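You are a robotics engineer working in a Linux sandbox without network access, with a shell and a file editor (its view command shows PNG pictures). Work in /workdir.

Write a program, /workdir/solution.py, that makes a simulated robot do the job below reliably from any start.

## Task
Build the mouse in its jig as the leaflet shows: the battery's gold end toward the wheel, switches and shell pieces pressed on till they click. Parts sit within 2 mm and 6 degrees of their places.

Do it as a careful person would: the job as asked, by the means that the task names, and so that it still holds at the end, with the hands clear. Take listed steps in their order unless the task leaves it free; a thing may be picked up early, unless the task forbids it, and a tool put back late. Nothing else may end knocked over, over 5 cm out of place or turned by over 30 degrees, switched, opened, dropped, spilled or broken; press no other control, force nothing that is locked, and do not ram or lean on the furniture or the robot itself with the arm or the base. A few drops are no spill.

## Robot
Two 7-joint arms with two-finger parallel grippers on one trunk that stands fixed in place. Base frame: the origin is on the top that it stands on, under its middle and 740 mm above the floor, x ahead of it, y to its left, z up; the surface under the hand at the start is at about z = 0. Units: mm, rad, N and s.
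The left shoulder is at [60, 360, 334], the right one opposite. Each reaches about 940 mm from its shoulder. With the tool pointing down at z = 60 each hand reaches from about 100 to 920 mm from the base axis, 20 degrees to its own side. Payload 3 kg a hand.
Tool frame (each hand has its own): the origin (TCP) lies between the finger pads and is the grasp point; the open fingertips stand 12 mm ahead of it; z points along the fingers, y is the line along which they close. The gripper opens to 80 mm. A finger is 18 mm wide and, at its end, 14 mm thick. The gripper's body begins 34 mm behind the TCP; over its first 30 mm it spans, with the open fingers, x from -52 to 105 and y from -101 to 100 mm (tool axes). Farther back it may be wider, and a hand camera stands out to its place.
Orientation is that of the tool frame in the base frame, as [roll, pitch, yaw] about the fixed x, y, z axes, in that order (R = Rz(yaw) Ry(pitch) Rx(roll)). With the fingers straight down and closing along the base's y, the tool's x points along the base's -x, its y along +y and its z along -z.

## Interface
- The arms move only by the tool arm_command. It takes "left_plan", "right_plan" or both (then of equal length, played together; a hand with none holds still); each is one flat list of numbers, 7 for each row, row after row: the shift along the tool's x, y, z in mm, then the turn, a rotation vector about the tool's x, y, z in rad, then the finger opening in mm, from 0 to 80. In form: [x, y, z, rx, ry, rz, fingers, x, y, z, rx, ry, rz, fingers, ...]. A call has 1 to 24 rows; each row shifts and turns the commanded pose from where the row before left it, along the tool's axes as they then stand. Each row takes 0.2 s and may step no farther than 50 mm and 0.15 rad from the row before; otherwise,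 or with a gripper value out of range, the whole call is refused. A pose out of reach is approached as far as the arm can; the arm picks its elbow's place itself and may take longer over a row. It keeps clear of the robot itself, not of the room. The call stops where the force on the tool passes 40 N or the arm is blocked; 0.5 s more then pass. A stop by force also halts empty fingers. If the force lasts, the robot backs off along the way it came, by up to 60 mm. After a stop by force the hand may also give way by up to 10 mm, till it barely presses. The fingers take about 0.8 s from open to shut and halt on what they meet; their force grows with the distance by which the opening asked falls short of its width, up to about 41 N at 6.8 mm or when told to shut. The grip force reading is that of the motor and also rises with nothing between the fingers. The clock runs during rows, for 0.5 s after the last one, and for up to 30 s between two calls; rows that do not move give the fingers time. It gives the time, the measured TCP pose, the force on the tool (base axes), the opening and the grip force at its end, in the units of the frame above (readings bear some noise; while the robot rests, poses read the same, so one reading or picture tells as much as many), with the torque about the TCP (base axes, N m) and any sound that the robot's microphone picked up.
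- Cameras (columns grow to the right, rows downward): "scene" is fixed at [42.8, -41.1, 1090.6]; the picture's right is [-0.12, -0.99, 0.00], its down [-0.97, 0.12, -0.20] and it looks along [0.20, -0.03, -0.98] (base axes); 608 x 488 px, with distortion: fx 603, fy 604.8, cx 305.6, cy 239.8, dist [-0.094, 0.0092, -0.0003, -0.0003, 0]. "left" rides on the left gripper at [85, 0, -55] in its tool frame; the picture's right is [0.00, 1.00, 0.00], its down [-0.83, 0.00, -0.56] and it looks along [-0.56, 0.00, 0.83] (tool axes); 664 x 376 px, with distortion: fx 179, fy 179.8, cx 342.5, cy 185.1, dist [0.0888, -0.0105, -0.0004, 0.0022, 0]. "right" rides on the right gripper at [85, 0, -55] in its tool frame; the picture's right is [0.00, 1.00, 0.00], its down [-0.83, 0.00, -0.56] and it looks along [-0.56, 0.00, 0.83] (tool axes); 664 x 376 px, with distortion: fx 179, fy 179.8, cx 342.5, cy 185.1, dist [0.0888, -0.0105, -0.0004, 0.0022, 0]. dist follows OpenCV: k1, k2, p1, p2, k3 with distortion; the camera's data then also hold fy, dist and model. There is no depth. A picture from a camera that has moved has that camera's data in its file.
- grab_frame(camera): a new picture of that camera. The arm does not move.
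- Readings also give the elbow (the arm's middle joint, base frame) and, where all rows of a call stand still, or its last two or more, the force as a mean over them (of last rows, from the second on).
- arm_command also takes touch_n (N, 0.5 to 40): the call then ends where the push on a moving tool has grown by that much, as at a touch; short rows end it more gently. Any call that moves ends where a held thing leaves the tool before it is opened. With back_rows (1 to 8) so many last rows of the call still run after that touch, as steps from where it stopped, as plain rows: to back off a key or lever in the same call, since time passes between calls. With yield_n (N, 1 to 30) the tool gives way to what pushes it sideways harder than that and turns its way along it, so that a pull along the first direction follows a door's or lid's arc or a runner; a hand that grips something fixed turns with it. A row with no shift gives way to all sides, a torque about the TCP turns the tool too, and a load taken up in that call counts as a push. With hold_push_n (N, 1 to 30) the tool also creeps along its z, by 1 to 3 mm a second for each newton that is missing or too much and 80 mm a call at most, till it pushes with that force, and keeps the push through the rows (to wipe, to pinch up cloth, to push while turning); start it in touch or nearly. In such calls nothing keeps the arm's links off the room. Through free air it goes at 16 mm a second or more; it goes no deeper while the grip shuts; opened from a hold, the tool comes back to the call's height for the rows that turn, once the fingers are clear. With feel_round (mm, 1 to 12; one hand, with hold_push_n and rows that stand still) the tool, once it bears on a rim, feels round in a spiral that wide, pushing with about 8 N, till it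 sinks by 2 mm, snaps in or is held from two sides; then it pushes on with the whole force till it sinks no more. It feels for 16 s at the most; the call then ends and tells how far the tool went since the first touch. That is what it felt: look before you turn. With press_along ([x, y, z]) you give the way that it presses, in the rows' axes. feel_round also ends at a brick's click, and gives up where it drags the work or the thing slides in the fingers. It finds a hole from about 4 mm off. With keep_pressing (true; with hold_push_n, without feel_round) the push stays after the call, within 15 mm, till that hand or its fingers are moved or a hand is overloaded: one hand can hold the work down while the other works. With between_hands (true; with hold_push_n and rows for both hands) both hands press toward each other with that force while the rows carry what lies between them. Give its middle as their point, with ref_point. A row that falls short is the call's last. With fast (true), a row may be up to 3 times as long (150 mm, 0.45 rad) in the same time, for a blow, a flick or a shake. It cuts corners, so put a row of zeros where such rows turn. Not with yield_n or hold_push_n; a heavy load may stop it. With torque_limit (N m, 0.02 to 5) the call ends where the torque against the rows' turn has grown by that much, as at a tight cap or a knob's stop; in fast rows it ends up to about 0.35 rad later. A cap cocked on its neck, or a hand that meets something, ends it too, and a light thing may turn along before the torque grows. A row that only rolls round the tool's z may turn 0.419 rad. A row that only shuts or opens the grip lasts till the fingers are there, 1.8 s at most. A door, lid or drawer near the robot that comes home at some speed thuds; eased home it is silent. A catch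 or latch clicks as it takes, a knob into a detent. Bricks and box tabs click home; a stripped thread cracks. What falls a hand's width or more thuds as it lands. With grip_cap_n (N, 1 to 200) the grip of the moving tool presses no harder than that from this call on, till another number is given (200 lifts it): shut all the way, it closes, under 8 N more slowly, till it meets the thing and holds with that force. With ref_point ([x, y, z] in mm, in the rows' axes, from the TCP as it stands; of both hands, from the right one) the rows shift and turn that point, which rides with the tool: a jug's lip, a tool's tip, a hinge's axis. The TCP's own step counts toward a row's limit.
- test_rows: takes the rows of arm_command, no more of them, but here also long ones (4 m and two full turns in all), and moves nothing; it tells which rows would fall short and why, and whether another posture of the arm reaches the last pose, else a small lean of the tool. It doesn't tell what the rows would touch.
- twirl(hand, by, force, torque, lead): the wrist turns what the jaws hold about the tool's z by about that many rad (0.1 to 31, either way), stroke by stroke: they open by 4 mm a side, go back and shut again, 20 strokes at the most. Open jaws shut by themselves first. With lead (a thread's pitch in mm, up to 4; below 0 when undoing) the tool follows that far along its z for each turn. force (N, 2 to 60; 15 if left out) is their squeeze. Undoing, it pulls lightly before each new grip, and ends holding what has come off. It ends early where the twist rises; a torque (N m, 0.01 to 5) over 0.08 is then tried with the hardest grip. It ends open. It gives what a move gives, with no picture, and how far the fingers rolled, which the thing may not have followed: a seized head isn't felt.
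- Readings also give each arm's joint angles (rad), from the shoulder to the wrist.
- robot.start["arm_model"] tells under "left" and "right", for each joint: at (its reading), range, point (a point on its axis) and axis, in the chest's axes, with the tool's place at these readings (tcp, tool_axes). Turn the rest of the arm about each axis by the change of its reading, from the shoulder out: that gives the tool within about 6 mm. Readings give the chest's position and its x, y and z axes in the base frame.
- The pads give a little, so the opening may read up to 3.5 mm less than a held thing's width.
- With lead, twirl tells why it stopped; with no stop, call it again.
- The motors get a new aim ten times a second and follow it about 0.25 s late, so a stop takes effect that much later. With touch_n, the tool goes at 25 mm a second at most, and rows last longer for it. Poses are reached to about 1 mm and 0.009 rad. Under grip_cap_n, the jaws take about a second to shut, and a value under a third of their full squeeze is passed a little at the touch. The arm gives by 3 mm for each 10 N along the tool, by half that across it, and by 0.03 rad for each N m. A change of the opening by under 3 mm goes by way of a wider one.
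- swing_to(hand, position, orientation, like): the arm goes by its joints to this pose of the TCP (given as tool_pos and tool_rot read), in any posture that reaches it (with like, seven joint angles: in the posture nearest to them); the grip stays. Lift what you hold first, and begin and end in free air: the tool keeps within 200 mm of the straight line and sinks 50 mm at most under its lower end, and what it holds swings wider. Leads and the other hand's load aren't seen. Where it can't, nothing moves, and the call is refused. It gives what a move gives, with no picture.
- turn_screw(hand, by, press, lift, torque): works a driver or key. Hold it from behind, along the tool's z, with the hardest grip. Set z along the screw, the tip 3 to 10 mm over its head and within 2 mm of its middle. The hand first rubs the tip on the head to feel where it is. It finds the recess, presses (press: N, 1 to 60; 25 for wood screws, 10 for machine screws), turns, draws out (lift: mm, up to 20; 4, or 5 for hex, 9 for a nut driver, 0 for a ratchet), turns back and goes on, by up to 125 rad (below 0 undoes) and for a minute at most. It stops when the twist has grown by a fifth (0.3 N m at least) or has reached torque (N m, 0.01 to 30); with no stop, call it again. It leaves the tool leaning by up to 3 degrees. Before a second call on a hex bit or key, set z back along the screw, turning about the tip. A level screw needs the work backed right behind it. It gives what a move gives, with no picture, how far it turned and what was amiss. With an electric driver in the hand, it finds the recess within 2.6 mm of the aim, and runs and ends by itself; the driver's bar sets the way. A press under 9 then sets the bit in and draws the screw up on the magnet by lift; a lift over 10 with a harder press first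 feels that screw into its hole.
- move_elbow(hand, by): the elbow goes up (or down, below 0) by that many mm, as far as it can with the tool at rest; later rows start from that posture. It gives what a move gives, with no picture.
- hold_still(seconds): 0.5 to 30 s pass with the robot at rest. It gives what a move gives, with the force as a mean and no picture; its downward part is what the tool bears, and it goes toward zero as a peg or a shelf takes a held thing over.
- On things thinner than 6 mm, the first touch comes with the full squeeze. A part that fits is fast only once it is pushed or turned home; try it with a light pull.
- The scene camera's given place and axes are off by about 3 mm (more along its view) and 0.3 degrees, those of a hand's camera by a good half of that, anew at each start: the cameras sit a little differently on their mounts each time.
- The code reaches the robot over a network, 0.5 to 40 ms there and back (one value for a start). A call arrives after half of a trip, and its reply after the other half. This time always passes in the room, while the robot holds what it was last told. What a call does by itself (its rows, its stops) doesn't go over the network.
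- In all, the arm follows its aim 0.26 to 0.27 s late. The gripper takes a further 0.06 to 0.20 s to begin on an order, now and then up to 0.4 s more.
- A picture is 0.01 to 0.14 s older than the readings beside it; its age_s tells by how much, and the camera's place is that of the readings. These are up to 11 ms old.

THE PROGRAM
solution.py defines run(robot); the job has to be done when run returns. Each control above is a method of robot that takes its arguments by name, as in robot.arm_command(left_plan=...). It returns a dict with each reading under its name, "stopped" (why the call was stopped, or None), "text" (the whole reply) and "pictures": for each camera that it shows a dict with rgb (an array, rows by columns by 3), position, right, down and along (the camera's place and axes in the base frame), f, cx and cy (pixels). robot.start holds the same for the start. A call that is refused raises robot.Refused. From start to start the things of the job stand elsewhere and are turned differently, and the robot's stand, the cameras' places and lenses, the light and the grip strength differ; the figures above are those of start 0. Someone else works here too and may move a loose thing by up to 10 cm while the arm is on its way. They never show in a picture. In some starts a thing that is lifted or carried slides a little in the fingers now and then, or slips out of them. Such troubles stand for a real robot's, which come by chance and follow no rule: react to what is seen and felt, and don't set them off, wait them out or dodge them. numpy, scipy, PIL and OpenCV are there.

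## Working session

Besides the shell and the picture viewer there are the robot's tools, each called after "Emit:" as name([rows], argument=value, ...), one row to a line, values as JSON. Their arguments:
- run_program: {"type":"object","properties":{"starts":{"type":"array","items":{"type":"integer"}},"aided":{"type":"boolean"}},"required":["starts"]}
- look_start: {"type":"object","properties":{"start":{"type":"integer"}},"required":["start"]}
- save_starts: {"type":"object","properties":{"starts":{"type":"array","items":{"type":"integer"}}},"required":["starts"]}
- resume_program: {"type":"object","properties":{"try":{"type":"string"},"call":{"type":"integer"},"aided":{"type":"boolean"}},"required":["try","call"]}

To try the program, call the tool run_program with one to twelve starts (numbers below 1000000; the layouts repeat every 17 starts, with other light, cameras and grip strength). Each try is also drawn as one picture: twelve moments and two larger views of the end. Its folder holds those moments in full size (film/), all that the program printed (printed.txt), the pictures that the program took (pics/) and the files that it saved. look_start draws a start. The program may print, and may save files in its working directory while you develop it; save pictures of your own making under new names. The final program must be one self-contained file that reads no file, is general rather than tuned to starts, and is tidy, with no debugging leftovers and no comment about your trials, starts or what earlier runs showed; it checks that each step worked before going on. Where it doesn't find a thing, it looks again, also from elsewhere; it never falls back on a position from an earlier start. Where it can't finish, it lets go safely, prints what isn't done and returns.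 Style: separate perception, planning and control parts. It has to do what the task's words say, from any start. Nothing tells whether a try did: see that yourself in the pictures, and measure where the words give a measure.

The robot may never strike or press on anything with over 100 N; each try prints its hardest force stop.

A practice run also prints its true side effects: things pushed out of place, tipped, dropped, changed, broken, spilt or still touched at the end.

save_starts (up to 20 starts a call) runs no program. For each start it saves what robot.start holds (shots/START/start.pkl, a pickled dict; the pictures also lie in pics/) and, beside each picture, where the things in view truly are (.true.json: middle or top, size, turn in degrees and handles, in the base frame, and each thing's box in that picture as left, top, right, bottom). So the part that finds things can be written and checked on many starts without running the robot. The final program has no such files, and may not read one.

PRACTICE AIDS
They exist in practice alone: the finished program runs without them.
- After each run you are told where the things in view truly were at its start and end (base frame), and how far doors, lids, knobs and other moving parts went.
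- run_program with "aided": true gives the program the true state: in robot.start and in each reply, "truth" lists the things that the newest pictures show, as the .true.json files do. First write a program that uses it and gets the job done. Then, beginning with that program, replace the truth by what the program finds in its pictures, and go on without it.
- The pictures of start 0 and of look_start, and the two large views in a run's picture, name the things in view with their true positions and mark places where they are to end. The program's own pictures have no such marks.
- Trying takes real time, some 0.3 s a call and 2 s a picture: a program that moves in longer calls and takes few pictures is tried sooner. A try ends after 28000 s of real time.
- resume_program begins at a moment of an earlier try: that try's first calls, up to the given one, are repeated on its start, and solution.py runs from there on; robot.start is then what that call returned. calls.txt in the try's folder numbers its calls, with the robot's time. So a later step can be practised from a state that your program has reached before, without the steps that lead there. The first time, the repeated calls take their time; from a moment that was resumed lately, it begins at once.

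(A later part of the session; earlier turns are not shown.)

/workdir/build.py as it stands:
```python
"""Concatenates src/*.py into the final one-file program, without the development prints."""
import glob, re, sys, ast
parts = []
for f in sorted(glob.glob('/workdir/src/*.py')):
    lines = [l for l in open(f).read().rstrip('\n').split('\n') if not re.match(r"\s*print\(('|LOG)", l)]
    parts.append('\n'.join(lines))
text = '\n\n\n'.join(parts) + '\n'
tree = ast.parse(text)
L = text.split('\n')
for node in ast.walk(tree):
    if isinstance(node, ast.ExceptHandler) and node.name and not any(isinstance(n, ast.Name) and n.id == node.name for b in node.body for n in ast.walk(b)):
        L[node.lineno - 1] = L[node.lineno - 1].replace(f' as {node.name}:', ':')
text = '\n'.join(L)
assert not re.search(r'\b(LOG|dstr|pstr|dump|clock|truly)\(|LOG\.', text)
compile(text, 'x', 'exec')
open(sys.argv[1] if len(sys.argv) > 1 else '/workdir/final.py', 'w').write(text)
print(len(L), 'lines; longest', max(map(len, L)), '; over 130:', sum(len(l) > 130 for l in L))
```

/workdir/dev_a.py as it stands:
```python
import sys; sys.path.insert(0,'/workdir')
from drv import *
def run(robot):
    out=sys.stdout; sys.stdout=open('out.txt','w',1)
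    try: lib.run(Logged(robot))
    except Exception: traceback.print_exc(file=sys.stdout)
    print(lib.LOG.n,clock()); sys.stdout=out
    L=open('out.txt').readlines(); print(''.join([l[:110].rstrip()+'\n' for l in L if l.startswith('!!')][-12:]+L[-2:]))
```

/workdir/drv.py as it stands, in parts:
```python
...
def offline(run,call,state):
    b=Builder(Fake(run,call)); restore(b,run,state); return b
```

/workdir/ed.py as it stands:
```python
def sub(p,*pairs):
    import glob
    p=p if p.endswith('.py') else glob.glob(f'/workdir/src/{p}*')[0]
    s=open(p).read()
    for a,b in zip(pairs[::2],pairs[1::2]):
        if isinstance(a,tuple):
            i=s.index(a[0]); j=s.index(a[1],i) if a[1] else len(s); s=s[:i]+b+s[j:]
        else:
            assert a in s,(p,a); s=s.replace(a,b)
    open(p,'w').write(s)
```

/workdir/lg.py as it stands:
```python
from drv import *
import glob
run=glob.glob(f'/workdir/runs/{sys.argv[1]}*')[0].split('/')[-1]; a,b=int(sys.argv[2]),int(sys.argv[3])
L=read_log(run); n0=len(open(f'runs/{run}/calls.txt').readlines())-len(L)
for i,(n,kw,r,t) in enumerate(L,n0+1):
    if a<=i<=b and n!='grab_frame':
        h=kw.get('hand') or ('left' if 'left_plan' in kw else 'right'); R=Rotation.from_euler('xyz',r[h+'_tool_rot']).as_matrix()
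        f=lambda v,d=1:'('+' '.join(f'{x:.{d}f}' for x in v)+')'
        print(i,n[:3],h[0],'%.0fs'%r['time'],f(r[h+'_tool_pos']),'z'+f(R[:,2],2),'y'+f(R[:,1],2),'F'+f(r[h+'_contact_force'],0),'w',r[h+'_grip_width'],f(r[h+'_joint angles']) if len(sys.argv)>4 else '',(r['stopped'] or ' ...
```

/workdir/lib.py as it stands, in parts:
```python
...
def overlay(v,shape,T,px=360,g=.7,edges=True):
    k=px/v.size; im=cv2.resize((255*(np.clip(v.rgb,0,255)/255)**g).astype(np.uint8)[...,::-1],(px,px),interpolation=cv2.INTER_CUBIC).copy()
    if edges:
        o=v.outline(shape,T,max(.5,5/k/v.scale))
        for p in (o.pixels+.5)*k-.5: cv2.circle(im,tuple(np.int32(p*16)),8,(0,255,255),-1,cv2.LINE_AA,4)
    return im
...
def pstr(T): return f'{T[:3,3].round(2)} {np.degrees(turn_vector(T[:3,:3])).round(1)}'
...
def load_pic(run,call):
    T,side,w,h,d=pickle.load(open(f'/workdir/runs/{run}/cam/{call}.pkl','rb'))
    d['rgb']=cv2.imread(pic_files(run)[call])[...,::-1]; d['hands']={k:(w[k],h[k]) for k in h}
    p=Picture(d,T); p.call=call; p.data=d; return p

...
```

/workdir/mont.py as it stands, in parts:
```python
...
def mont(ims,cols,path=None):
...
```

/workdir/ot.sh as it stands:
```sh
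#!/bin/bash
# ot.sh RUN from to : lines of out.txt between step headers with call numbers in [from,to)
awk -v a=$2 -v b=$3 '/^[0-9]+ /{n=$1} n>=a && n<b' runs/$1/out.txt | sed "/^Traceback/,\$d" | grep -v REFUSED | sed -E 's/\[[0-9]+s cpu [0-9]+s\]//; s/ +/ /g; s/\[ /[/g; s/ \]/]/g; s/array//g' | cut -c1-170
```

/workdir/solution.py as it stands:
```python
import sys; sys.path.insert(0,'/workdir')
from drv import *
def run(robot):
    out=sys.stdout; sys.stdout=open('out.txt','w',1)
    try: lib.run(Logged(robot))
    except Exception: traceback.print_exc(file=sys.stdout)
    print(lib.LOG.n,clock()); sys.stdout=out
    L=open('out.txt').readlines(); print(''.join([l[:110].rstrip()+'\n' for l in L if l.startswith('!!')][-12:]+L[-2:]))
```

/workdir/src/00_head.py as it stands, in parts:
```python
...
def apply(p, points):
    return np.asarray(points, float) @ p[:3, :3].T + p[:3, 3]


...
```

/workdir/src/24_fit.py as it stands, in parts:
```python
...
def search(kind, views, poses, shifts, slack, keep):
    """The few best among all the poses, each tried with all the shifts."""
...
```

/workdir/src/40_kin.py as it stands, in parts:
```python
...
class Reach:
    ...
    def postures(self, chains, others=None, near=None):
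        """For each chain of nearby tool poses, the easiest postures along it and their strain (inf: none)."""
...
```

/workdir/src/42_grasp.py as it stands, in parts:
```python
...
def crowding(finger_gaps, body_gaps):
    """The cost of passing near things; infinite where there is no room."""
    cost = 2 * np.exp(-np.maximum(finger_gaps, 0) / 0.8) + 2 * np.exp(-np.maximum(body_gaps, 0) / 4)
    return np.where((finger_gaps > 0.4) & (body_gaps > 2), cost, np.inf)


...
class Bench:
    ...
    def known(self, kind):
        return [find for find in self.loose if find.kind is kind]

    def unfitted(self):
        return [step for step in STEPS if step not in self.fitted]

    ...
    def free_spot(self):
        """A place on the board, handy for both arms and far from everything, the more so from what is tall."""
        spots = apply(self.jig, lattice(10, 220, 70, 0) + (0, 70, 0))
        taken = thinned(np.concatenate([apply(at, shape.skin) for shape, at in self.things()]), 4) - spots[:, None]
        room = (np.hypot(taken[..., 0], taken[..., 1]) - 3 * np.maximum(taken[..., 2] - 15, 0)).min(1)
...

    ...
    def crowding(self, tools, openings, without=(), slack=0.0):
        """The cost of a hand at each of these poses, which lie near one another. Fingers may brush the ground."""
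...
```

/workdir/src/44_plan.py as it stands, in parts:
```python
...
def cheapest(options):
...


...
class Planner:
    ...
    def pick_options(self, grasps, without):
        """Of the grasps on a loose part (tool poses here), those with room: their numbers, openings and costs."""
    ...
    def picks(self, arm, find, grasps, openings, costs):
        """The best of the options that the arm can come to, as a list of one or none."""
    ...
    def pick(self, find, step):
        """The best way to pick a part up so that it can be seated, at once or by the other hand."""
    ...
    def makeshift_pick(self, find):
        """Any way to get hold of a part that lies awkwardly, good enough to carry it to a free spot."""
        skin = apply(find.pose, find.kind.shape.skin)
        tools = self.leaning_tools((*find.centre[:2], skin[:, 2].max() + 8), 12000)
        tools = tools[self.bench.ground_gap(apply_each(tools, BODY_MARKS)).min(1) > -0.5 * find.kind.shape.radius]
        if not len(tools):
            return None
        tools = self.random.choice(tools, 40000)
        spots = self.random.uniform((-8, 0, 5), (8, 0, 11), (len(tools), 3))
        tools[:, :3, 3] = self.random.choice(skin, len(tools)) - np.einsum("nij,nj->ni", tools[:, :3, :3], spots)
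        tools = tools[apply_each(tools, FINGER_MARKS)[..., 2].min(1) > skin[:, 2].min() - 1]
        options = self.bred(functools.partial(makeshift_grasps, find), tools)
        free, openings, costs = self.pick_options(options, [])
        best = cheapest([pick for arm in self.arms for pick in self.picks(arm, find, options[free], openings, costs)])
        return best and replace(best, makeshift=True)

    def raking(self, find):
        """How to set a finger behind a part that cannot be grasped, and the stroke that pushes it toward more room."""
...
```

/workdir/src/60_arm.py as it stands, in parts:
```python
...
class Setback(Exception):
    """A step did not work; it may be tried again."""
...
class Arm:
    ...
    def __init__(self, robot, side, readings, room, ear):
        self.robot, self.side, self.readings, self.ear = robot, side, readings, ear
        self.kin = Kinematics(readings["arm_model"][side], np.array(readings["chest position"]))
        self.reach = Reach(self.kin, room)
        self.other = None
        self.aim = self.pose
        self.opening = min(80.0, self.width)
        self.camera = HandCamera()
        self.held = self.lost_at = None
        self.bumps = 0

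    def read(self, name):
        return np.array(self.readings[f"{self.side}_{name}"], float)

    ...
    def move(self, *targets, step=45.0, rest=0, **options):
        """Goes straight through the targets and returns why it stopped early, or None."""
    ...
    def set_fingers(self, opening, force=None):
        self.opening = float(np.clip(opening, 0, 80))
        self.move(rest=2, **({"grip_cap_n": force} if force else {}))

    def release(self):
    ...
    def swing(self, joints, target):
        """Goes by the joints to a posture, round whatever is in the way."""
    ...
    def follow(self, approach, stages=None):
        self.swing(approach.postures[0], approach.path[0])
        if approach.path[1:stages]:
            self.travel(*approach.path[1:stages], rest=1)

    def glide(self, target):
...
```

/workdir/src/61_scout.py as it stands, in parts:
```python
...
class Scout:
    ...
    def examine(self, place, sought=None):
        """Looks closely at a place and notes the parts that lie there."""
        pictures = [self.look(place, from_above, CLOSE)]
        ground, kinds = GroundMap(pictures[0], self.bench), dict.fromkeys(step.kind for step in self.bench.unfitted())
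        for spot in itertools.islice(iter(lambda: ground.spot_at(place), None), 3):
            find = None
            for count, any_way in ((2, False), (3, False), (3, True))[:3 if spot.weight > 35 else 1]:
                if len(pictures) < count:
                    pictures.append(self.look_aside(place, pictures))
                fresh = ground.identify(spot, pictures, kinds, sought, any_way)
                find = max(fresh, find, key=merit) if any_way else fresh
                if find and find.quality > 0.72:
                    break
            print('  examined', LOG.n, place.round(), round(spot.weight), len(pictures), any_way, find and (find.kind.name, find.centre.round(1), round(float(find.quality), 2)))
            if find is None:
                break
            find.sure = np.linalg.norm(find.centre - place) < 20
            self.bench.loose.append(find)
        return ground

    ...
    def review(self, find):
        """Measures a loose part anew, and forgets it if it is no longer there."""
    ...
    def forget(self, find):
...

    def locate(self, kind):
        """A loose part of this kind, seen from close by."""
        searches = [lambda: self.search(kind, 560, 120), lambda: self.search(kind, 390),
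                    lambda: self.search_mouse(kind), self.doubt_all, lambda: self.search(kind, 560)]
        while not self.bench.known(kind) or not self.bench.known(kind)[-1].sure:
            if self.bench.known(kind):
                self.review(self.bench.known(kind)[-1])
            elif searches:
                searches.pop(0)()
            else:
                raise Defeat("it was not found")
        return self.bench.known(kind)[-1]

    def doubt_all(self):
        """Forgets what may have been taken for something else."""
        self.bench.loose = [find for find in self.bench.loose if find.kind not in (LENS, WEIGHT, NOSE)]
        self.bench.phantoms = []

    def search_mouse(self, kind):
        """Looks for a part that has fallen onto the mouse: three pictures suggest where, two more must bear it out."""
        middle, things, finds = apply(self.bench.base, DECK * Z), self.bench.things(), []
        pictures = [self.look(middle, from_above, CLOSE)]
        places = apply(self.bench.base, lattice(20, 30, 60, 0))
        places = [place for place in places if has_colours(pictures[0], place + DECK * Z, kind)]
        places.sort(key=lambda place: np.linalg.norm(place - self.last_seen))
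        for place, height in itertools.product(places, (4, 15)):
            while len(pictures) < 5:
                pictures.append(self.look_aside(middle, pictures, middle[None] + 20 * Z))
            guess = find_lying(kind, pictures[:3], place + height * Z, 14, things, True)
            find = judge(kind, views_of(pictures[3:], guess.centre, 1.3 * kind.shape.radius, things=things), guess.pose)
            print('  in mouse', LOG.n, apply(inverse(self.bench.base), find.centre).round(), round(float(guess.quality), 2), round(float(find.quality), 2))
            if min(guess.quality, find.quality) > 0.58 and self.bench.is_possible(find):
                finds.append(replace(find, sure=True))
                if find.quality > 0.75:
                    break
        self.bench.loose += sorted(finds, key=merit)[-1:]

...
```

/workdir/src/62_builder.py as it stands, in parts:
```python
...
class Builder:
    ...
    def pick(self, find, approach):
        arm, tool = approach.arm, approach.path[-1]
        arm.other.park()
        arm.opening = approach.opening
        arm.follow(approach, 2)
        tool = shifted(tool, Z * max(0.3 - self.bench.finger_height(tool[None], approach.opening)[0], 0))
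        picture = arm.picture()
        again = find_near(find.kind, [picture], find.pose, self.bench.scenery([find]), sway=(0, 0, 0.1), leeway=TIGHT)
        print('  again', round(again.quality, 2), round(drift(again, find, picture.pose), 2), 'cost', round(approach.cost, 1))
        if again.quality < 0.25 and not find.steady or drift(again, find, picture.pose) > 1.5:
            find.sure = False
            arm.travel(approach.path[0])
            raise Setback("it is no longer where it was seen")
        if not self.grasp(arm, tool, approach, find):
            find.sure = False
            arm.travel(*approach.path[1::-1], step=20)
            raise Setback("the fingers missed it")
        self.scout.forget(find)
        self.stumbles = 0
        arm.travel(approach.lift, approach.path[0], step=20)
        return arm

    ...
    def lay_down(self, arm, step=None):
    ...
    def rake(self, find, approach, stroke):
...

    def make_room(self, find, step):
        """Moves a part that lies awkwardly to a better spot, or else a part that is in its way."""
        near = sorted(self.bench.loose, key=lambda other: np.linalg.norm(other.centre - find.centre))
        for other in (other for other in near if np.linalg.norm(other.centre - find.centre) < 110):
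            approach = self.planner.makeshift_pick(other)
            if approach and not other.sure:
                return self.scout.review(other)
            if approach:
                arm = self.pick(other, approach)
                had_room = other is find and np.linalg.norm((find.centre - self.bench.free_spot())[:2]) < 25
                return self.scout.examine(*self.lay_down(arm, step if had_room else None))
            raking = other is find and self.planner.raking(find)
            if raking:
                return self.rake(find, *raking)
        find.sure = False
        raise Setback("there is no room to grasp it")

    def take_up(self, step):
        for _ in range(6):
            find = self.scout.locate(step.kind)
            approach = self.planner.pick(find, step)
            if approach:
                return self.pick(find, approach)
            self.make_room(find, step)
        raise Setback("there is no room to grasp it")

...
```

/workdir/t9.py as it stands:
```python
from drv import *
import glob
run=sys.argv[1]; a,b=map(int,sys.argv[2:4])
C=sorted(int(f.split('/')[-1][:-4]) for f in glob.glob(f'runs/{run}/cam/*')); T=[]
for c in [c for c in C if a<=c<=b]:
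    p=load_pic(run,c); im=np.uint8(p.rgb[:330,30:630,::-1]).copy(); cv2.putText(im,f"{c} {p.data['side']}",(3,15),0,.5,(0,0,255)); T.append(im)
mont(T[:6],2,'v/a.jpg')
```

View /workdir/v/a.jpg

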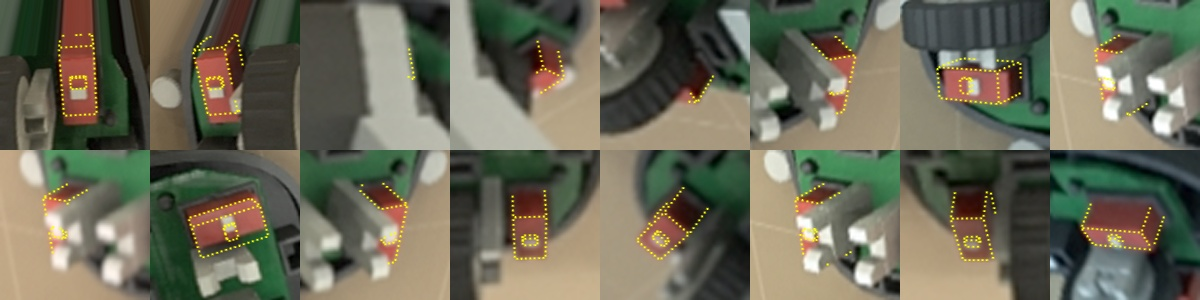

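```bash
cd /workdir && python - <<'EOF'
from drv import *
b=offline('041_start127',333,333)
f=b.bench.loose[-1]; lb=b.bench.loose[3]
sk=apply(lb.pose,lb.kind.shape.skin); print('gap',cKDTree(sk).query(apply(f.pose,f.kind.shape.skin))[0].min(), sk[:,2].max())
a=b.planner.pick(f,STEPS[6]); print(a and (a.cost,pstr(a.path[-1]),a.opening,a.width))
a=b.planner.makeshift_pick(f); print(a and (a.cost,pstr(a.path[-1]),a.opening,a.width))
EOF
python lg.py 041_start127 333 346 | cut -c1-220;  python t9.py 041_start127 334 345
```

```text
gap 0.0879482505332764 30.863726021283963
None
(np.float64(0.8474365473398003), '[ 429.57 -219.38   33.6 ] [170.5 -45.4   3. ]', np.float64(18.897268295288086), np.float32(10.897268))
334 swi l 543s (300.4 -187.5 108.0) z(-0.09 0.34 -0.94) y(-0.47 -0.84 -0.26) F(-0 0 0) w 17.9   
335 swi l 545s (397.7 -211.1 110.1) z(0.09 -0.12 -0.99) y(-0.30 -0.95 0.08) F(-0 1 0) w 17.9   
336 arm l 546s (418.8 -212.7 68.7) z(0.10 -0.11 -0.99) y(-0.30 -0.95 0.08) F(1 -0 -0) w 18.7   
338 arm l 548s (420.5 -214.1 48.3) z(0.10 -0.11 -0.99) y(-0.30 -0.95 0.08) F(-1 1 -0) w 18.7   
339 swi l 548s (419.0 -214.0 44.8) z(0.10 -0.11 -0.99) y(-0.30 -0.95 0.08) F(-0 -0 0) w 18.7   
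340 swi l 549s (420.7 -215.1 33.5) z(0.10 -0.11 -0.99) y(-0.30 -0.95 0.08) F(-0 0 -0) w 18.7   
341 arm l 555s (421.8 -214.9 35.0) z(0.09 -0.12 -0.99) y(-0.30 -0.95 0.09) F(1 1 3) w 14.9   
342 arm l 556s (397.6 -211.5 110.7) z(0.09 -0.12 -0.99) y(-0.30 -0.95 0.08) F(-0 0 -1) w 14.3   
343 swi l 558s (438.7 14.9 109.9) z(0.05 0.02 -1.00) y(0.26 -0.97 -0.01) F(0 -0 0) w 14.3   
344 arm l 560s (439.2 13.9 49.5) z(0.05 0.02 -1.00) y(0.26 -0.97 -0.01) F(0 -0 0) w 14.2   
345 arm l 563s (439.1 14.8 41.0) z(0.05 0.02 -1.00) y(0.26 -0.97 -0.01) F(-0 -0 0) w 14.3  eft hand): the force on the tool changed by as muc 
346 arm l 564s (439.1 14.8 41.0) z(0.05 0.02 -1.00) y(0.26 -0.97 -0.01) F(0 1 1) w 19.5   
```

```bash
cd /workdir && python - <<'EOF'
from drv import *
run='041_start127'
b=offline(run,333,333)
f=b.bench.loose[-1]; lb=b.bench.loose[3]
p=load_pic(run,337)
v=lib._views_of([p],lb.centre,45)[0]
T=[overlay(v,lb.kind.shape,lb.pose,450),overlay(v,f.kind.shape,f.pose,450)]
mont(T,2,'v/a.jpg')
print(lb.quality)
EOF
grep -n "button\|weight" runs/041_start127/out.txt | head -8
```

```text
0.7491404037838294
7:  examined 77 [ 307. -117.   25.] 250 2 False ('right button', array([ 325.7, -108.2,   20.3]), 0.98)
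9:  examined 89 [ 392. -243.   25.] 1107 2 False ('left button', array([ 421.1, -235.9,   18.9]), 0.75)
14:  examined 119 [ 251. -169.   17.] 101 2 False ('weight', array([ 245. , -168.3,   18.5]), 1.07)
15:  examined 125 [ 420. -215.   16.] 44 2 False ('weight', array([ 424.1, -217. ,   18.5]), 0.87)
84:333 weight  [594s cpu 124s 404M]
88:  examined 352 [441.  15.  24.] 878 2 False ('left button', array([448.2,   1.5,  20.4]), 0.96)
89:  examined 352 [441.  15.  24.] 63 2 False ('weight', array([440.8,  21.4,  17.4]), 0.76)
92:357 weight  [653s cpu 142s 409M]
```

View /workdir/v/a.jpg

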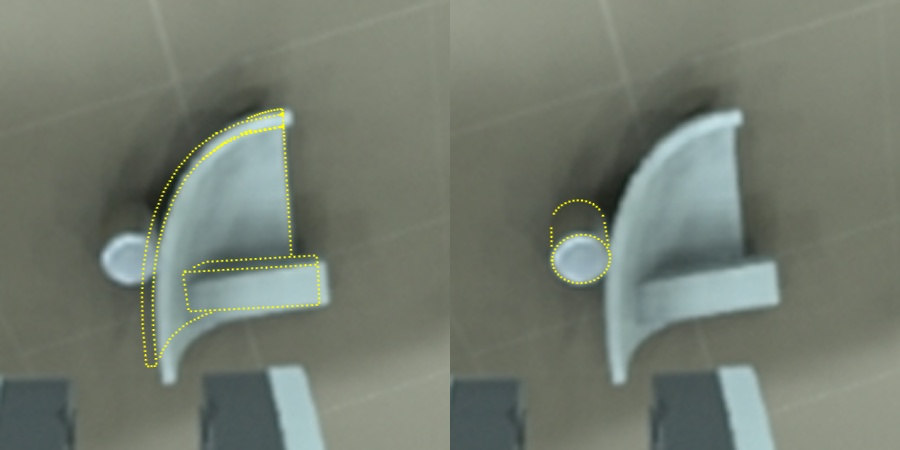

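```bash
cd /workdir && cat > e.py <<'EOF'
from ed import sub
sub('44','''        free, openings, costs = self.pick_options(options, [])
        best = cheapest([pick for arm in self.arms for pick in self.picks(arm, find, options[free], openings, costs)])
''','''        free, openings, costs = self.pick_options(options, [])
        options = options[free]
        costs += self.bench.crowding(options.poses, np.maximum(options.widths - 2 * RELEASE, 0), [find])
        best = cheapest([pick for arm in self.arms for pick in self.picks(arm, find, options, openings, costs)])
''')
sub('42','''    def unfitted(self):
''','''    def add(self, find):
        """Notes a loose part, in place of an earlier sighting of it close by."""
        stale = [other for other in self.around(find, 0, find.kind.shape.radius) if other.kind is find.kind]
        self.loose = [other for other in self.loose if other not in stale] + [find]

    def around(self, find, nearest, farthest):
        """The loose parts at such distances from a part, the nearer ones first."""
        distances = {other: np.linalg.norm(other.centre - find.centre) for other in self.loose}
        return [other for other in sorted(distances, key=distances.get) if nearest <= distances[other] < farthest]

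    def unfitted(self):
''')
sub('61','''            self.bench.loose.append(find)
        return ground''','''            self.bench.add(find)
        return ground''',
'''lambda: self.search_mouse(kind), self.doubt_all, lambda''','''lambda: self.search_mouse(kind), self.survey_anew, lambda''',
('''    def doubt_all(self):''','''    def search_mouse'''),'''    def survey_anew(self):
        """Finds all the parts again, since one may have been moved or taken for another."""
        self.bench.loose, self.bench.phantoms = self.bench.known(WHEEL), []
        self.search(None, 390)

''')
sub('62',('''    def make_room(self''','''    def take_up'''),'''    def relocate(self, find, step=None):
        """Carries a part to a free spot, or first measures it for that, and tells whether it can be grasped at all."""
        approach = self.planner.makeshift_pick(find)
        if approach and not find.sure:
            self.scout.review(find)
        elif approach:
            arm = self.pick(find, approach)
            had_room = np.linalg.norm((find.centre - self.bench.free_spot())[:2]) < 25
            self.scout.examine(*self.lay_down(arm, step if had_room else None))
        return approach is not None

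    def make_room(self, find, step):
        """Moves a part that lies awkwardly to a better spot, or else a part that is in its way."""
        neighbours = self.bench.around(find, 1, 45)
        doubtful = [other for other in neighbours if not other.sure]
        for other in doubtful:
            self.scout.review(other)
        if doubtful or self.relocate(find, step) or any(map(self.relocate, neighbours)):
            return
        raking = self.planner.raking(find)
        if raking:
            self.rake(find, *raking)
        elif not any(map(self.relocate, self.bench.around(find, 45, 110))):
            find.sure = False
            raise Setback("there is no room to grasp it")

''','''        self.scout.forget(find)
        self.stumbles = 0
''','''        self.scout.forget(find)
        self.stumbles = 0
''')
sub('60','''        self.bumps = 0

    def read''','''        self.bumps = 0
        self.gentle = False

    def read''','''        self.move(rest=2, **({"grip_cap_n": force} if force else {}))
''','''        self.gentle = force == GENTLE if force else self.gentle
        self.move(rest=2, **({"grip_cap_n": force} if force else {}))
''','''        self.swing(approach.postures[0], approach.path[0])
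        if approach''','''        self.swing(approach.postures[0], approach.path[0])
        if self.gentle and not self.held:
            self.set_fingers(self.opening, GRIP)
        if approach''')
EOF
python e.py; python - <<'EOF'
from drv import *
b=offline('041_start127',333,333)
f=b.bench.loose[-1]; lb=b.bench.loose[3]
a=b.planner.makeshift_pick(f); print(a and (a.cost,pstr(a.path[-1]),a.opening,a.width))
a=b.planner.makeshift_pick(lb); print(a and (a.cost,pstr(a.path[-1]),a.opening,a.width))
print([o.kind.name for o in b.bench.around(f,1,45)])
EOF
```

```text
(np.float64(1.843673528700829), '[ 427.89 -208.53   28.77] [  91.8 -138.7   10.6]', np.float64(18.839447021484375), np.float32(10.839447))
(np.float64(0.21091329951918938), '[ 422.33 -231.     31.04] [160.4  75.9   0.5]', np.float64(67.54290771484375), np.float32(59.542908))
['left button']
```

```bash
cd /workdir && nproc; free -m; cat /sys/fs/cgroup/memory.max; python build.py /tmp/b.py; python lint.py /tmp/b.py 120; cp dev_a.py solution.py; cat hs.py
```

```text
2
               total        used        free      shared  buff/cache   available
Mem:            3984         377        3152          13         729        3606
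Swap:              0           0           0
2950 lines; longest 120 ; over 130: 0
0 over 120
from drv import *
import glob,collections
for pat in sys.argv[1:]:
  for d in sorted(glob.glob(f'/workdir/runs/{pat}*')):
    run=d.split('/')[-1]
    if not os.path.exists(d+'/log.pkl'): continue
    print(run,' '.join(f'{i}:{r["heard"]}' for i,(n,kw,r,t) in enumerate(read_log(run),1) if r.get('heard')))cat: /sys/fs/cgroup/memory.max: No such file or directory
```

Emit:
run_program(starts=[149,144,133,134,135,136,137,138], aided=true)

```text
start 149: the program ran to its end; ended at 1337 s after 799 calls; force stops 0; side effects: none; picture: runs/042_start149/film.png
truly, at the start (base frame, mm): sensor lens middle [320.0, -256.0, 20.0], turned 101.0 degrees; mouse circuit board middle [113.0, 16.0, 9.0], turned -58.0 degrees; steel weight middle [395.0, -130.0, 19.0], turned 52.0 degrees; steel weight middle [226.0, -340.0, 19.0], turned 158.0 degrees; scroll wheel middle [255.0, 50.0, 26.0], turned -90.0 degrees; mouse battery middle [225.0, 78.0, 19.0], turned 167.0 degrees; red microswitch middle [133.0, -55.0, 5.0], turned 41.0 degrees; red microswitch middle [96.0, 181.0, 5.0], turned -143.0 degrees; nose strip middle [364.0, -106.0, 16.0], turned -88.0 degrees; orange speed key middle [204.0, -190.0, 16.0], turned -128.0 degrees; left mouse button middle [346.0, 220.0, 20.0], turned 121.0 degrees; right mouse button middle [118.0, -130.0, 21.0], turned -74.0 degrees; teal palm cover middle [363.0, -52.0, 28.0], turned 93.0 degrees; mouse leaflet middle [585.0, -22.0, 133.0], turned -90.0 degrees; brown work board middle [300.0, -35.0, 15.0], turned -90.0 degrees; grey mouse base middle [250.0, -35.0, 19.0], turned -90.0 degrees
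truly, at the end (base frame, mm): mouse circuit board middle [276.0, -35.0, 30.0], turned -90.0 degrees; scroll wheel middle [284.0, -35.0, 37.0], turned -90.0 degrees; red microswitch middle [288.0, -48.0, 27.0], turned 89.0 degrees; nose strip middle [302.0, -35.0, 27.0], turned -90.0 degrees; orange speed key middle [264.0, -35.0, 37.0], turned -89.0 degrees; left mouse button middle [281.0, -18.0, 33.0], turned -89.0 degrees; right mouse button middle [281.0, -52.0, 33.0], turned -90.0 degrees; teal palm cover middle [225.0, -35.0, 33.0], turned -90.0 degrees
!! 456 it is no longer where it was seen
!! 589 it slid in the fingers
!! 610 it slid in the fingers
The mouse is built.
794 [1578s cpu 198s 439M]

start 144: the program ran to its end; ended at 1246 s after 742 calls; force stops 0; side effects: none; picture: runs/042_start144/film.png
truly, at the start (base frame, mm): sensor lens middle [408.0, -113.0, 20.0], turned -174.0 degrees; mouse circuit board middle [477.0, 111.0, 21.0], turned -28.0 degrees; steel weight middle [424.0, -217.0, 19.0], turned -85.0 degrees; steel weight middle [245.0, -168.0, 19.0], turned 66.0 degrees; scroll wheel middle [305.0, 50.0, 26.0], turned -90.0 degrees; mouse battery middle [161.0, -170.0, 7.0], turned -33.0 degrees; red microswitch middle [377.0, 88.0, 17.0], turned 124.0 degrees; red microswitch middle [426.0, 196.0, 17.0], turned -150.0 degrees; nose strip middle [377.0, -299.0, 16.0], turned -132.0 degrees; orange speed key middle [237.0, -310.0, 16.0], turned -8.0 degrees; left mouse button middle [420.0, -237.0, 21.0], turned 37.0 degrees; right mouse button middle [326.0, -108.0, 20.0], turned -142.0 degrees; teal palm cover middle [184.0, -10.0, 22.0], turned -153.0 degrees; mouse leaflet middle [635.0, -31.0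, 133.0], turned -90.0 degrees; brown work board middle [350.0, -35.0, 15.0], turned -90.0 degrees; grey mouse base middle [300.0, -35.0, 19.0], turned -90.0 degrees
truly, at the end (base frame, mm): mouse circuit board middle [327.0, -34.0, 30.0], turned -90.0 degrees; scroll wheel middle [335.0, -35.0, 37.0], turned -88.0 degrees; red microswitch middle [338.0, -47.0, 27.0], turned -90.0 degrees; orange speed key middle [314.0, -34.0, 37.0], turned -90.0 degrees; left mouse button middle [331.0, -17.0, 33.0], turned -89.0 degrees; right mouse button middle [331.0, -51.0, 33.0], turned -91.0 degrees; teal palm cover middle [275.0, -34.0, 33.0], turned -90.0 degrees
!! 274 it is no longer where it was seen
The mouse is built.
739 [1535s cpu 229s 403M]

start 133: the program ran to its end; ended at 2432 s after 1403 calls; force stops 0; side effects: none; picture: runs/042_start133/film.png
truly, at the start (base frame, mm): sensor lens middle [253.0, -324.0, 20.0], turned 23.0 degrees; mouse circuit board middle [375.0, 161.0, 21.0], turned 106.0 degrees; steel weight middle [307.0, -19.0, 19.0], turned 136.0 degrees; mouse battery middle [393.0, -183.0, 19.0], turned 20.0 degrees; red microswitch middle [214.0, -277.0, 17.0], turned 96.0 degrees; orange speed key middle [343.0, -118.0, 16.0], turned -173.0 degrees; left mouse button middle [347.0, -66.0, 20.0], turned -167.0 degrees; right mouse button middle [384.0, 84.0, 20.0], turned 6.0 degrees; teal palm cover middle [161.0, 90.0, 27.0], turned 79.0 degrees; mouse leaflet middle [575.0, -85.0, 133.0], turned -90.0 degrees; brown work board middle [300.0, -85.0, 15.0], turned -90.0 degrees; grey mouse base middle [250.0, -85.0, 19.0], turned -90.0 degrees
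truly, at the end (base frame, mm): mouse circuit board middle [275.0, -85.0, 30.0], turned -90.0 degrees; scroll wheel middle [283.0, -85.0, 37.0], turned -89.0 degrees; mouse battery middle [224.0, -84.0, 22.0], turned -90.0 degrees; red microswitch middle [286.0, -72.0, 27.0], turned -89.0 degrees; red microswitch middle [286.0, -98.0, 27.0], turned 90.0 degrees; nose strip middle [393.0, -15.0, 17.0], turned -1.0 degrees; left mouse button middle [347.0, -66.0, 20.0], turned -167.0 degrees; right mouse button middle [384.0, 84.0, 20.0], turned 6.0 degrees; teal palm cover middle [161.0, 90.0, 27.0], turned 79.0 degrees; brown work board middle [300.0, -85.0, 15.0], turned -90.0 degrees; grey mouse base middle [249.0, -85.0, 19.0], turned -90.0 degrees; mouse leaflet middle [575.0, -85.0, 133.0], turned -90.0 degrees
!! 449 it slipped out of the fingers
!! 468 it slipped out of the fingers
!! 567 it slipped out of the fingers
!! 699 there is no room to grasp it
!! 824 there is no room to grasp it
!! 944 there is no room to grasp it
!! 1064 there is no room to grasp it
!! 1184 there is no room to grasp it
!! 1302 there is no room to grasp it
KeyError: 'dev limit'
1401 [2375s cpu 447s 532M]

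start 134: the program ran to its end; ended at 1505 s after 841 calls; force stops 0; side effects: none; picture: runs/042_start134/film.png
truly, at the start (base frame, mm): sensor lens middle [394.0, -76.0, 20.0], turned -156.0 degrees; mouse circuit board middle [408.0, -145.0, 21.0], turned -93.0 degrees; steel weight middle [340.0, -233.0, 19.0], turned 135.0 degrees; steel weight middle [141.0, 27.0, 19.0], turned -178.0 degrees; scroll wheel middle [255.0, 50.0, 26.0], turned -90.0 degrees; mouse battery middle [423.0, 12.0, 19.0], turned 80.0 degrees; red microswitch middle [409.0, 47.0, 17.0], turned -156.0 degrees; nose strip middle [371.0, 37.0, 16.0], turned -29.0 degrees; left mouse button middle [89.0, -94.0, 8.0], turned 100.0 degrees; right mouse button middle [265.0, -98.0, 20.0], turned -5.0 degrees; teal palm cover middle [361.0, 167.0, 28.0], turned 41.0 degrees; mouse leaflet middle [575.0, -35.0, 133.0], turned -90.0 degrees
truly, at the end (base frame, mm): scroll wheel middle [284.0, -35.0, 37.0], turned 89.0 degrees; nose strip middle [302.0, -36.0, 27.0], turned -88.0 degrees; orange speed key middle [264.0, -36.0, 37.0], turned -90.0 degrees; left mouse button middle [281.0, -19.0, 33.0], turned -90.0 degrees; right mouse button middle [281.0, -52.0, 33.0], turned -90.0 degrees; teal palm cover middle [225.0, -35.0, 33.0], turned -90.0 degrees
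!! 145 it is no longer where it was seen
!! 184 the left arm stopped on its way: out of reach
!! 215 it is no longer where it was seen
!! 235 the right arm stopped on its way: out of reach
!! 239 the right arm finds no free way
!! 405 it slid in the fingers
The mouse is built.
831 [1775s cpu 257s 409M]

start 135: the program ran to its end; ended at 1449 s after 864 calls; force stops 0; side effects: none; picture: runs/042_start135/film.png
truly, at the start (base frame, mm): sensor lens middle [304.0, -76.0, 20.0], turned 130.0 degrees; mouse circuit board middle [466.0, 204.0, 21.0], turned 115.0 degrees; steel weight middle [304.0, -147.0, 19.0], turned 17.0 degrees; steel weight middle [225.0, -214.0, 19.0], turned -153.0 degrees; scroll wheel middle [305.0, 100.0, 26.0], turned -90.0 degrees; mouse battery middle [168.0, 221.0, 7.0], turned -1.0 degrees; red microswitch middle [389.0, 169.0, 17.0], turned 146.0 degrees; red microswitch middle [330.0, 248.0, 17.0], turned -13.0 degrees; nose strip middle [282.0, 65.0, 16.0], turned -40.0 degrees; orange speed key middle [420.0, -212.0, 16.0], turned -109.0 degrees; left mouse button middle [372.0, 271.0, 20.0], turned -96.0 degrees; right mouse button middle [515.0, 85.0, 19.0], turned -175.0 degrees; teal palm cover middle [440.0, -1.0, 28.0], turned -10.0 degrees; mouse leaflet middle [625.0, 15.0, 133.0], turned -90.0 degrees; brown work board middle [350.0, 15.0, 15.0], turned -90.0 degrees; grey mouse base middle [300.0, 15.0, 19.0], turned -90.0 degrees
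truly, at the end (base frame, mm): sensor lens middle [311.0, 15.0, 22.0], turned 90.0 degrees; mouse circuit board middle [325.0, 15.0, 30.0], turned -90.0 degrees; steel weight middle [276.0, -1.0, 22.0], turned 35.0 degrees; steel weight middle [276.0, 32.0, 22.0], turned -86.0 degrees; scroll wheel middle [333.0, 15.0, 37.0], turned -90.0 degrees; mouse battery middle [275.0, 15.0, 21.0], turned -90.0 degrees; orange speed key middle [312.0, 16.0, 37.0], turned -91.0 degrees; left mouse button middle [330.0, 32.0, 33.0], turned -90.0 degrees; right mouse button middle [330.0, -1.0, 33.0], turned -89.0 degrees; teal palm cover middle [274.0, 16.0, 33.0], turned -90.0 degrees
!! 670 it slipped out of the fingers
!! 706 it slid in the fingers
!! 760 it slid in the fingers
The mouse is built.
861 [1738s cpu 242s 548M]

start 136: the program ran to its end; ended at 1357 s after 793 calls; force stops 0; side effects: none; picture: runs/042_start136/film.png
truly, at the start (base frame, mm): sensor lens middle [142.0, 33.0, 20.0], turned 146.0 degrees; mouse circuit board middle [415.0, -176.0, 21.0], turned -88.0 degrees; steel weight middle [311.0, 14.0, 19.0], turned -19.0 degrees; steel weight middle [361.0, -124.0, 19.0], turned 52.0 degrees; scroll wheel middle [255.0, 0.0, 26.0], turned -90.0 degrees; mouse battery middle [387.0, -58.0, 19.0], turned 100.0 degrees; nose strip middle [265.0, -382.0, 16.0], turned 124.0 degrees; orange speed key middle [318.0, -324.0, 16.0], turned -18.0 degrees; left mouse button middle [341.0, 38.0, 23.0], turned 69.0 degrees; right mouse button middle [120.0, -235.0, 8.0], turned 24.0 degrees; teal palm cover middle [110.0, 141.0, 21.0], turned 94.0 degrees; mouse leaflet middle [574.0, -50.0, 133.0], turned -90.0 degrees;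 brown work board middle [300.0, -85.0, 15.0], turned -90.0 degrees; grey mouse base middle [250.0, -85.0, 19.0], turned -90.0 degrees
truly, at the end (base frame, mm): scroll wheel middle [283.0, -84.0, 37.0], turned -89.0 degrees; nose strip middle [301.0, -84.0, 27.0], turned -89.0 degrees; orange speed key middle [263.0, -85.0, 37.0], turned -89.0 degrees; left mouse button middle [280.0, -68.0, 33.0], turned -89.0 degrees; right mouse button middle [281.0, -101.0, 33.0], turned -90.0 degrees; teal palm cover middle [224.0, -85.0, 33.0], turned -89.0 degrees
!! 648 the left arm stopped on its way: out of reach
The mouse is built.
786 [1644s cpu 229s 530M]

start 137: the program ran to its end; ended at 1120 s after 725 calls; force stops 0; side effects: none; picture: runs/042_start137/film.png
truly, at the start (base frame, mm): sensor lens middle [159.0, 179.0, 8.0], turned -77.0 degrees; mouse circuit board middle [483.0, 130.0, 21.0], turned 148.0 degrees; steel weight middle [169.0, -140.0, 7.0], turned 161.0 degrees; steel weight middle [159.0, 21.0, 7.0], turned -63.0 degrees; scroll wheel middle [305.0, 100.0, 26.0], turned -90.0 degrees; mouse battery middle [408.0, 41.0, 19.0], turned 99.0 degrees; red microswitch middle [311.0, 306.0, 17.0], turned 161.0 degrees; red microswitch middle [404.0, 141.0, 17.0], turned 57.0 degrees; nose strip middle [165.0, -200.0, 4.0], turned 9.0 degrees; orange speed key middle [383.0, 4.0, 16.0], turned 74.0 degrees; left mouse button middle [372.0, -188.0, 20.0], turned -151.0 degrees; right mouse button middle [461.0, -109.0, 20.0], turned 105.0 degrees; teal palm cover middle [424.0, 243.0, 28.0], turned 156.0 degrees; mouse leaflet middle [625.0, 15.0, 133.0], turned -90.0 degrees; brown work board middle [350.0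, 15.0, 15.0], turned -90.0 degrees; grey mouse base middle [300.0, 15.0, 19.0], turned -90.0 degrees
truly, at the end (base frame, mm): scroll wheel middle [334.0, 15.0, 37.0], turned -90.0 degrees; orange speed key middle [314.0, 16.0, 37.0], turned -90.0 degrees; left mouse button middle [331.0, 32.0, 33.0], turned -90.0 degrees; right mouse button middle [331.0, -1.0, 33.0], turned -91.0 degrees; teal palm cover middle [275.0, 16.0, 33.0], turned -90.0 degrees
The mouse is built.
720 [1346s cpu 131s 429M]

start 138: the program ran to its end; ended at 1186 s after 714 calls; force stops 0; side effects: none; picture: runs/042_start138/film.png
truly, at the start (base frame, mm): sensor lens middle [458.0, 75.0, 20.0], turned -145.0 degrees; mouse circuit board middle [193.0, -93.0, 21.0], turned -92.0 degrees; steel weight middle [280.0, -142.0, 19.0], turned -35.0 degrees; steel weight middle [437.0, -295.0, 19.0], turned -124.0 degrees; scroll wheel middle [305.0, 0.0, 26.0], turned -90.0 degrees; mouse battery middle [192.0, 88.0, 19.0], turned 48.0 degrees; red microswitch middle [422.0, 93.0, 17.0], turned 67.0 degrees; red microswitch middle [433.0, -20.0, 17.0], turned -64.0 degrees; nose strip middle [259.0, 40.0, 16.0], turned -107.0 degrees; orange speed key middle [262.0, -272.0, 16.0], turned -77.0 degrees; left mouse button middle [392.0, -170.0, 20.0], turned -156.0 degrees; right mouse button middle [427.0, -223.0, 20.0], turned -26.0 degrees; teal palm cover middle [371.0, 230.0, 28.0], turned 111.0 degrees; mouse leaflet middle [625.0, -85.0, 133.0], turned -90.0 degrees; brown work board middle [350.0, -85.0, 15.0], turned -90.0 degrees; grey mouse base middle [300.0, -85.0, 19.0], turned -90.0 degrees
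truly, at the end (base frame, mm): scroll wheel middle [335.0, -85.0, 37.0], turned -91.0 degrees; orange speed key middle [314.0, -85.0, 37.0], turned -92.0 degrees; left mouse button middle [332.0, -69.0, 33.0], turned -91.0 degrees; right mouse button middle [331.0, -102.0, 33.0], turned -92.0 degrees; teal palm cover middle [275.0, -84.0, 33.0], turned -92.0 degrees
!! 248 it is no longer where it was seen
!! 345 it is no longer where it was seen
The mouse is built.
709 [1523s cpu 225s 526M]
```

```bash
cd /workdir; python hs.py 042 | cut -c1-400; ./ot.sh 042_start133 430 830 | head -90
```

```text
042_start133 253:snap 278:snap 539:snap 566:thud
042_start134 280:snap 308:snap 539:snap 607:snap 683:snap 766:snap 823:snap
042_start135 207:snap 250:snap 435:snap 500:snap 573:snap 647:snap 761:pop 818:snap 839:pop 844:snap 859:snap
042_start136 254:snap 278:snap 441:snap 544:snap 627:snap 742:snap 777:snap
042_start137 238:snap 271:snap 442:snap 509:snap 586:snap 667:snap 711:snap
042_start138 183:snap 206:snap 453:snap 515:snap 588:snap 661:snap 700:snap
042_start144 237:snap 262:snap 476:snap 542:snap 623:snap 696:snap 730:snap
042_start149 235:snap 278:snap 444:snap 521:snap 650:snap 750:snap 785:snap
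449 speed key [843s cpu 113s 453M]
 board 451 [-0.09 -0.12 0.] [0. 0. 0.2] 1.58
 examined 458 [323. -160. 19.] 137 2 False ('speed key', ([326. , -163.3, 16.7]), 1.03)
 again 0.9 0.15 cost 3.8
 grasp left [-0.23 -0.66 0.29] [0.2 -0.1 -0.] width 1.0 of 2.1 [0.4 0. -0.2] 0
!! 468 it slipped out of the fingers 
468 speed key [870s cpu 118s 453M]
 !! the left arm stopped in a swing: stopped (left hand): the held thing left the tool; the commanded pose is now the measured one [[1.05 0.35 -0. 2.3 0.32 0.58 0.55]]
 board 473 [-0.27 -0.31 0.] [0. -0. 0.1] 1.65
 examined 480 [323. -256. 19.] 212 2 False ('speed key', ([322.5, -257.1, 14.1]), 0.99)
 again 0.94 0.16 cost 5.7
 grasp left [-0.24 0.41 0.49] [-0.3 0.1 -0.2] width 5.4 of 5.8 [-0.3 -0.4 0.4] 1.2
 held 3 [0.08 0.25 -0.84] [-0. 2. 0.1] 45 0.94 5.4
 held 2 [0.34 -0.46 0.52] [-0. 0.6 -0.3] 37 0.89 5.4
 grasp right [0.17 0.16 -0.02] [-0.1 -0. 0.1] width 8.9 of 9.0 [0. 0.2 0.1] 0
 held 3 [-0.09 0.1 -0.06] [-0.1 -1.2 0.] 49 0.91 8.9
 hover 535 right [-0.07 -9.17 32.92] [-109.6 -109.7 -30.5]
 held 1 [-0.06 -0.03 -0.07] [0.1 0.5 0.1] 38 0.72 8.9
 poke [0.06 0.43 -0.06] 3 0 8.9
 base 546 [-0.07 -0.62 -0.] [-0. 0. 0.1] 1.51 placed [0. 0.21 0.11] [0.6 0.1 -0.] 1.01 true [-0.2 0.1 0.2] yaw -90.0 tilt 0
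 still wheel 0.82 [-0.34 -0.3 -0.17] [0.1 0. 0.6]
 still battery 1.04 [-0.2 0.09 0.05] [-0. 0. 0.2]
 still weight 1.4 [-0.09 -0.07 -0.11] [-0.1 -0. 0.]
 still weight 1.31 [0.05 0.28 0.1] [0.7 -0.4 -0.1]
546 nose strip [1031s cpu 128s 453M]
 again 0.36 0.34 cost 6.6
 grasp left [0.26 -0.38 -0.06] [-0.1 0.1 -0.] width 8.4 of 9.4 [0.1 0.1 -0.2] 1.2
!! 567 it slipped out of the fingers 
567 nose strip [1068s cpu 130s 453M]
 board 570 [-0.01 0.07 -0.] [-0. 0. 0.1] 1.62
 examined 580 [412. -29. 17.] 84 3 True ('nose strip', ([412.4, -29.3, 16.7]), 0.78)
 again 0.78 0.16 cost 0.8
 grasp right [0.37 0.09 0.07] [0. 0.1 -0.] width 24.0 of 24.4 [-0.8 0.6 -0.5] 0
 laid 593 [390. -16. 16.] [0.13 -0.46 -1.65] [0. 0. -0.3] [1. 0.03 0.]
 examined 601 [390. -16. 16.] 146 2 False ('nose strip', ([390.4, -15.8, 16.9]), 0.92)
 again 0.68 0.08 cost 0.7
 grasp right [0.24 -0.01 0.22] [-0.1 -0.1 0.1] width 23.9 of 24.5 [-0.4 0.2 -0.2] 0.2
 laid 613 [390. -15. 16.] [-0.17 -0.19 -1.55] [0.1 -0.1 -0.2] [0.99 0.14 0.02]
 examined 621 [390. -15. 16.] 144 2 False ('nose strip', ([390.8, -15.8, 17.2]), 0.93)
 again 0.72 0.99 cost 0.6
 grasp right [0.11 -0.27 0.31] [-0.1 0. -0.1] width 24.1 of 24.7 [-0.8 -0.2 -0.1] 0
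 laid 632 [390. -16. 17.] [0.32 -0.47 -1.16] [0.1 -0. -0.2] [0.98 0.18 0.01]
 examined 640 [390. -16. 17.] 147 2 False ('nose strip', ([391. , -16.2, 17.]), 0.93)
 again 0.73 0.2 cost 0.7
 grasp right [-0.23 -0.12 0.18] [0. -0.1 0.1] width 23.9 of 24.6 [0.9 0.5 -0.3] 0
 laid 651 [390. -15. 16.] [0.31 -0.1 -2.12] [-0.1 -0.2 0.2] [0.99 0.15 0.04]
 examined 659 [390. -15. 16.] 119 2 False ('nose strip', ([391.1, -15.8, 17.1]), 0.98)
 again 0.67 0.64 cost 0.6
 grasp right [-0.2 -0.6 0.19] [-0. 0. -0.] width 23.9 of 24.6 [0.1 0.5 0.] 0
 laid 670 [390. -16. 18.] [-0.04 -1.33 -0.01] [0.1 0.2 -0.1] [0.95 0.29 0.1]
 examined 680 [390. -16. 18.] 142 3 False ('nose strip', ([388.3, -18.3, 15.7]), 0.86)
 again 0.65 0.14 cost 1.1
 grasp right [0.42 -0.42 -0.04] [-0.1 0. 0.1] width 20.7 of 21.0 [-0.2 0.1 0.3] 0
 laid 691 [390. -15. 15.] [0.39 -0.17 -2.88] [0.1 0. 0.1] [1. 0.07 -0.02]
 examined 699 [390. -15. 15.] 120 2 False ('nose strip', ([393.4, -14.9, 17.]), 1.02)
!! 699 there is no room to grasp it 
700 nose strip [1333s cpu 199s 532M]
 board 703 [-0.02 -0.01 0.] [0. 0. 0.1] 1.68
 again 0.53 0.68 cost 0.7
 grasp right [0.52 -0.35 -0.28] [-0.2 0. -0.1] width 23.8 of 24.6 [0.8 -0.5 0.2] 0
 laid 714 [391. -16. 17.] [0.92 -0.88 -0.35] [0.1 -0. -0.1] [0.95 0.29 0.1]
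 examined 722 [391. -16. 17.] 139 2 False ('nose strip', ([391.3, -16.4, 17.3]), 0.73)
 again 0.56 0.1 cost 0.6
 grasp right [0.5 -0.46 0.06] [-0.1 0. 0.1] width 24.0 of 24.8 [0.1 -0.2 -0.5] 0
 laid 733 [390. -15. 17.] [0.15 -0.25 -1.88] [-0. 0. 0.1] [0.98 0.2 -0.01]
 examined 741 [390. -15. 17.] 159 2 False ('nose strip', ([389. , -14.9, 17.2]), 0.95)
 again 0.73 0.19 cost 0.6
 grasp right [0.16 -0.54 0.4] [-0. -0.2 0.1] width 23.9 of 24.9 [0.1 0. 0.3] 0
 laid 752 [390. -16. 16.] [0.33 -0.62 -2.7] [-0.1 -0.2 0.2] [0.96 0.27 -0.02]
 examined 760 [390. -16. 16.] 155 2 False ('nose strip', ([388.6, -15.6, 16.1]), 0.9)
 again 0.38 0.6 cost 1.0
 grasp right [-0.29 -0.34 -0.1] [-0.2 -0.1 -0.] width 20.5 of 20.8 [0.3 0.1 0.8] 0
 laid 771 [391. -15. 16.] [0.71 0.14 -1.93] [0.1 0.1 0.1] [0.95 0.29 0.1]
 examined 783 [391. -15. 16.] 113 3 False ('nose strip', ([394.5, -15.8, 16.8]), 0.84)
 again 0.54 0.39 cost 0.9
 grasp right [0.05 -0.63 -0.3] [-0. -0. 0.2] width 24.0 of 24.8 [-0.7 0.3 0.1] 0.2
 laid 796 [390. -15. 17.] [-0.06 0.04 -1.1] [-0.1 -0.3 0.1] [0.95 0.3 0.08]
 examined 804 [390. -15. 17.] 120 2 False ('nose strip', ([389.9, -15.1, 16.4]), 0.98)
 again 0.73 0.05 cost 1.0
 grasp right [-0.31 -0.26 -0.48] [0. -0.1 -0.] width 23.9 of 24.7 [0.4 0. 0.] 0.2
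 laid 816 [390. -16. 17.] [0.3 -0.58 -1.09] [-0.1 0. 0.2] [0.96 0.27 0.1]
 examined 824 [390. -16. 17.] 158 2 False ('nose strip', ([389.8, -15.6, 16.3]), 0.81)
!! 824 there is no room to grasp it 
825 nose strip [1533s cpu 239s 532M]
 board 827 [-0.11 -0.2 0.] [0. -0. -0.] 1.72
 again 0.85 0.09 cost 0.9
 grasp right [0.05 -0.5 -0.21] [-0. 0.3 -0.1] width 20.4 of 20.9 [0.2 0. -0.3] 0
 laid 838 [390. -15. 17.] [0.21 0.34 -1.46] [0. 0. 0.1] [1. -0.03 -0.07]
 examined 846 [390. -15. 17.] 138 2 False ('nose strip', ([390. , -14.6, 17.]), 0.79)
 again 0.72 0.05 cost 0.8
```

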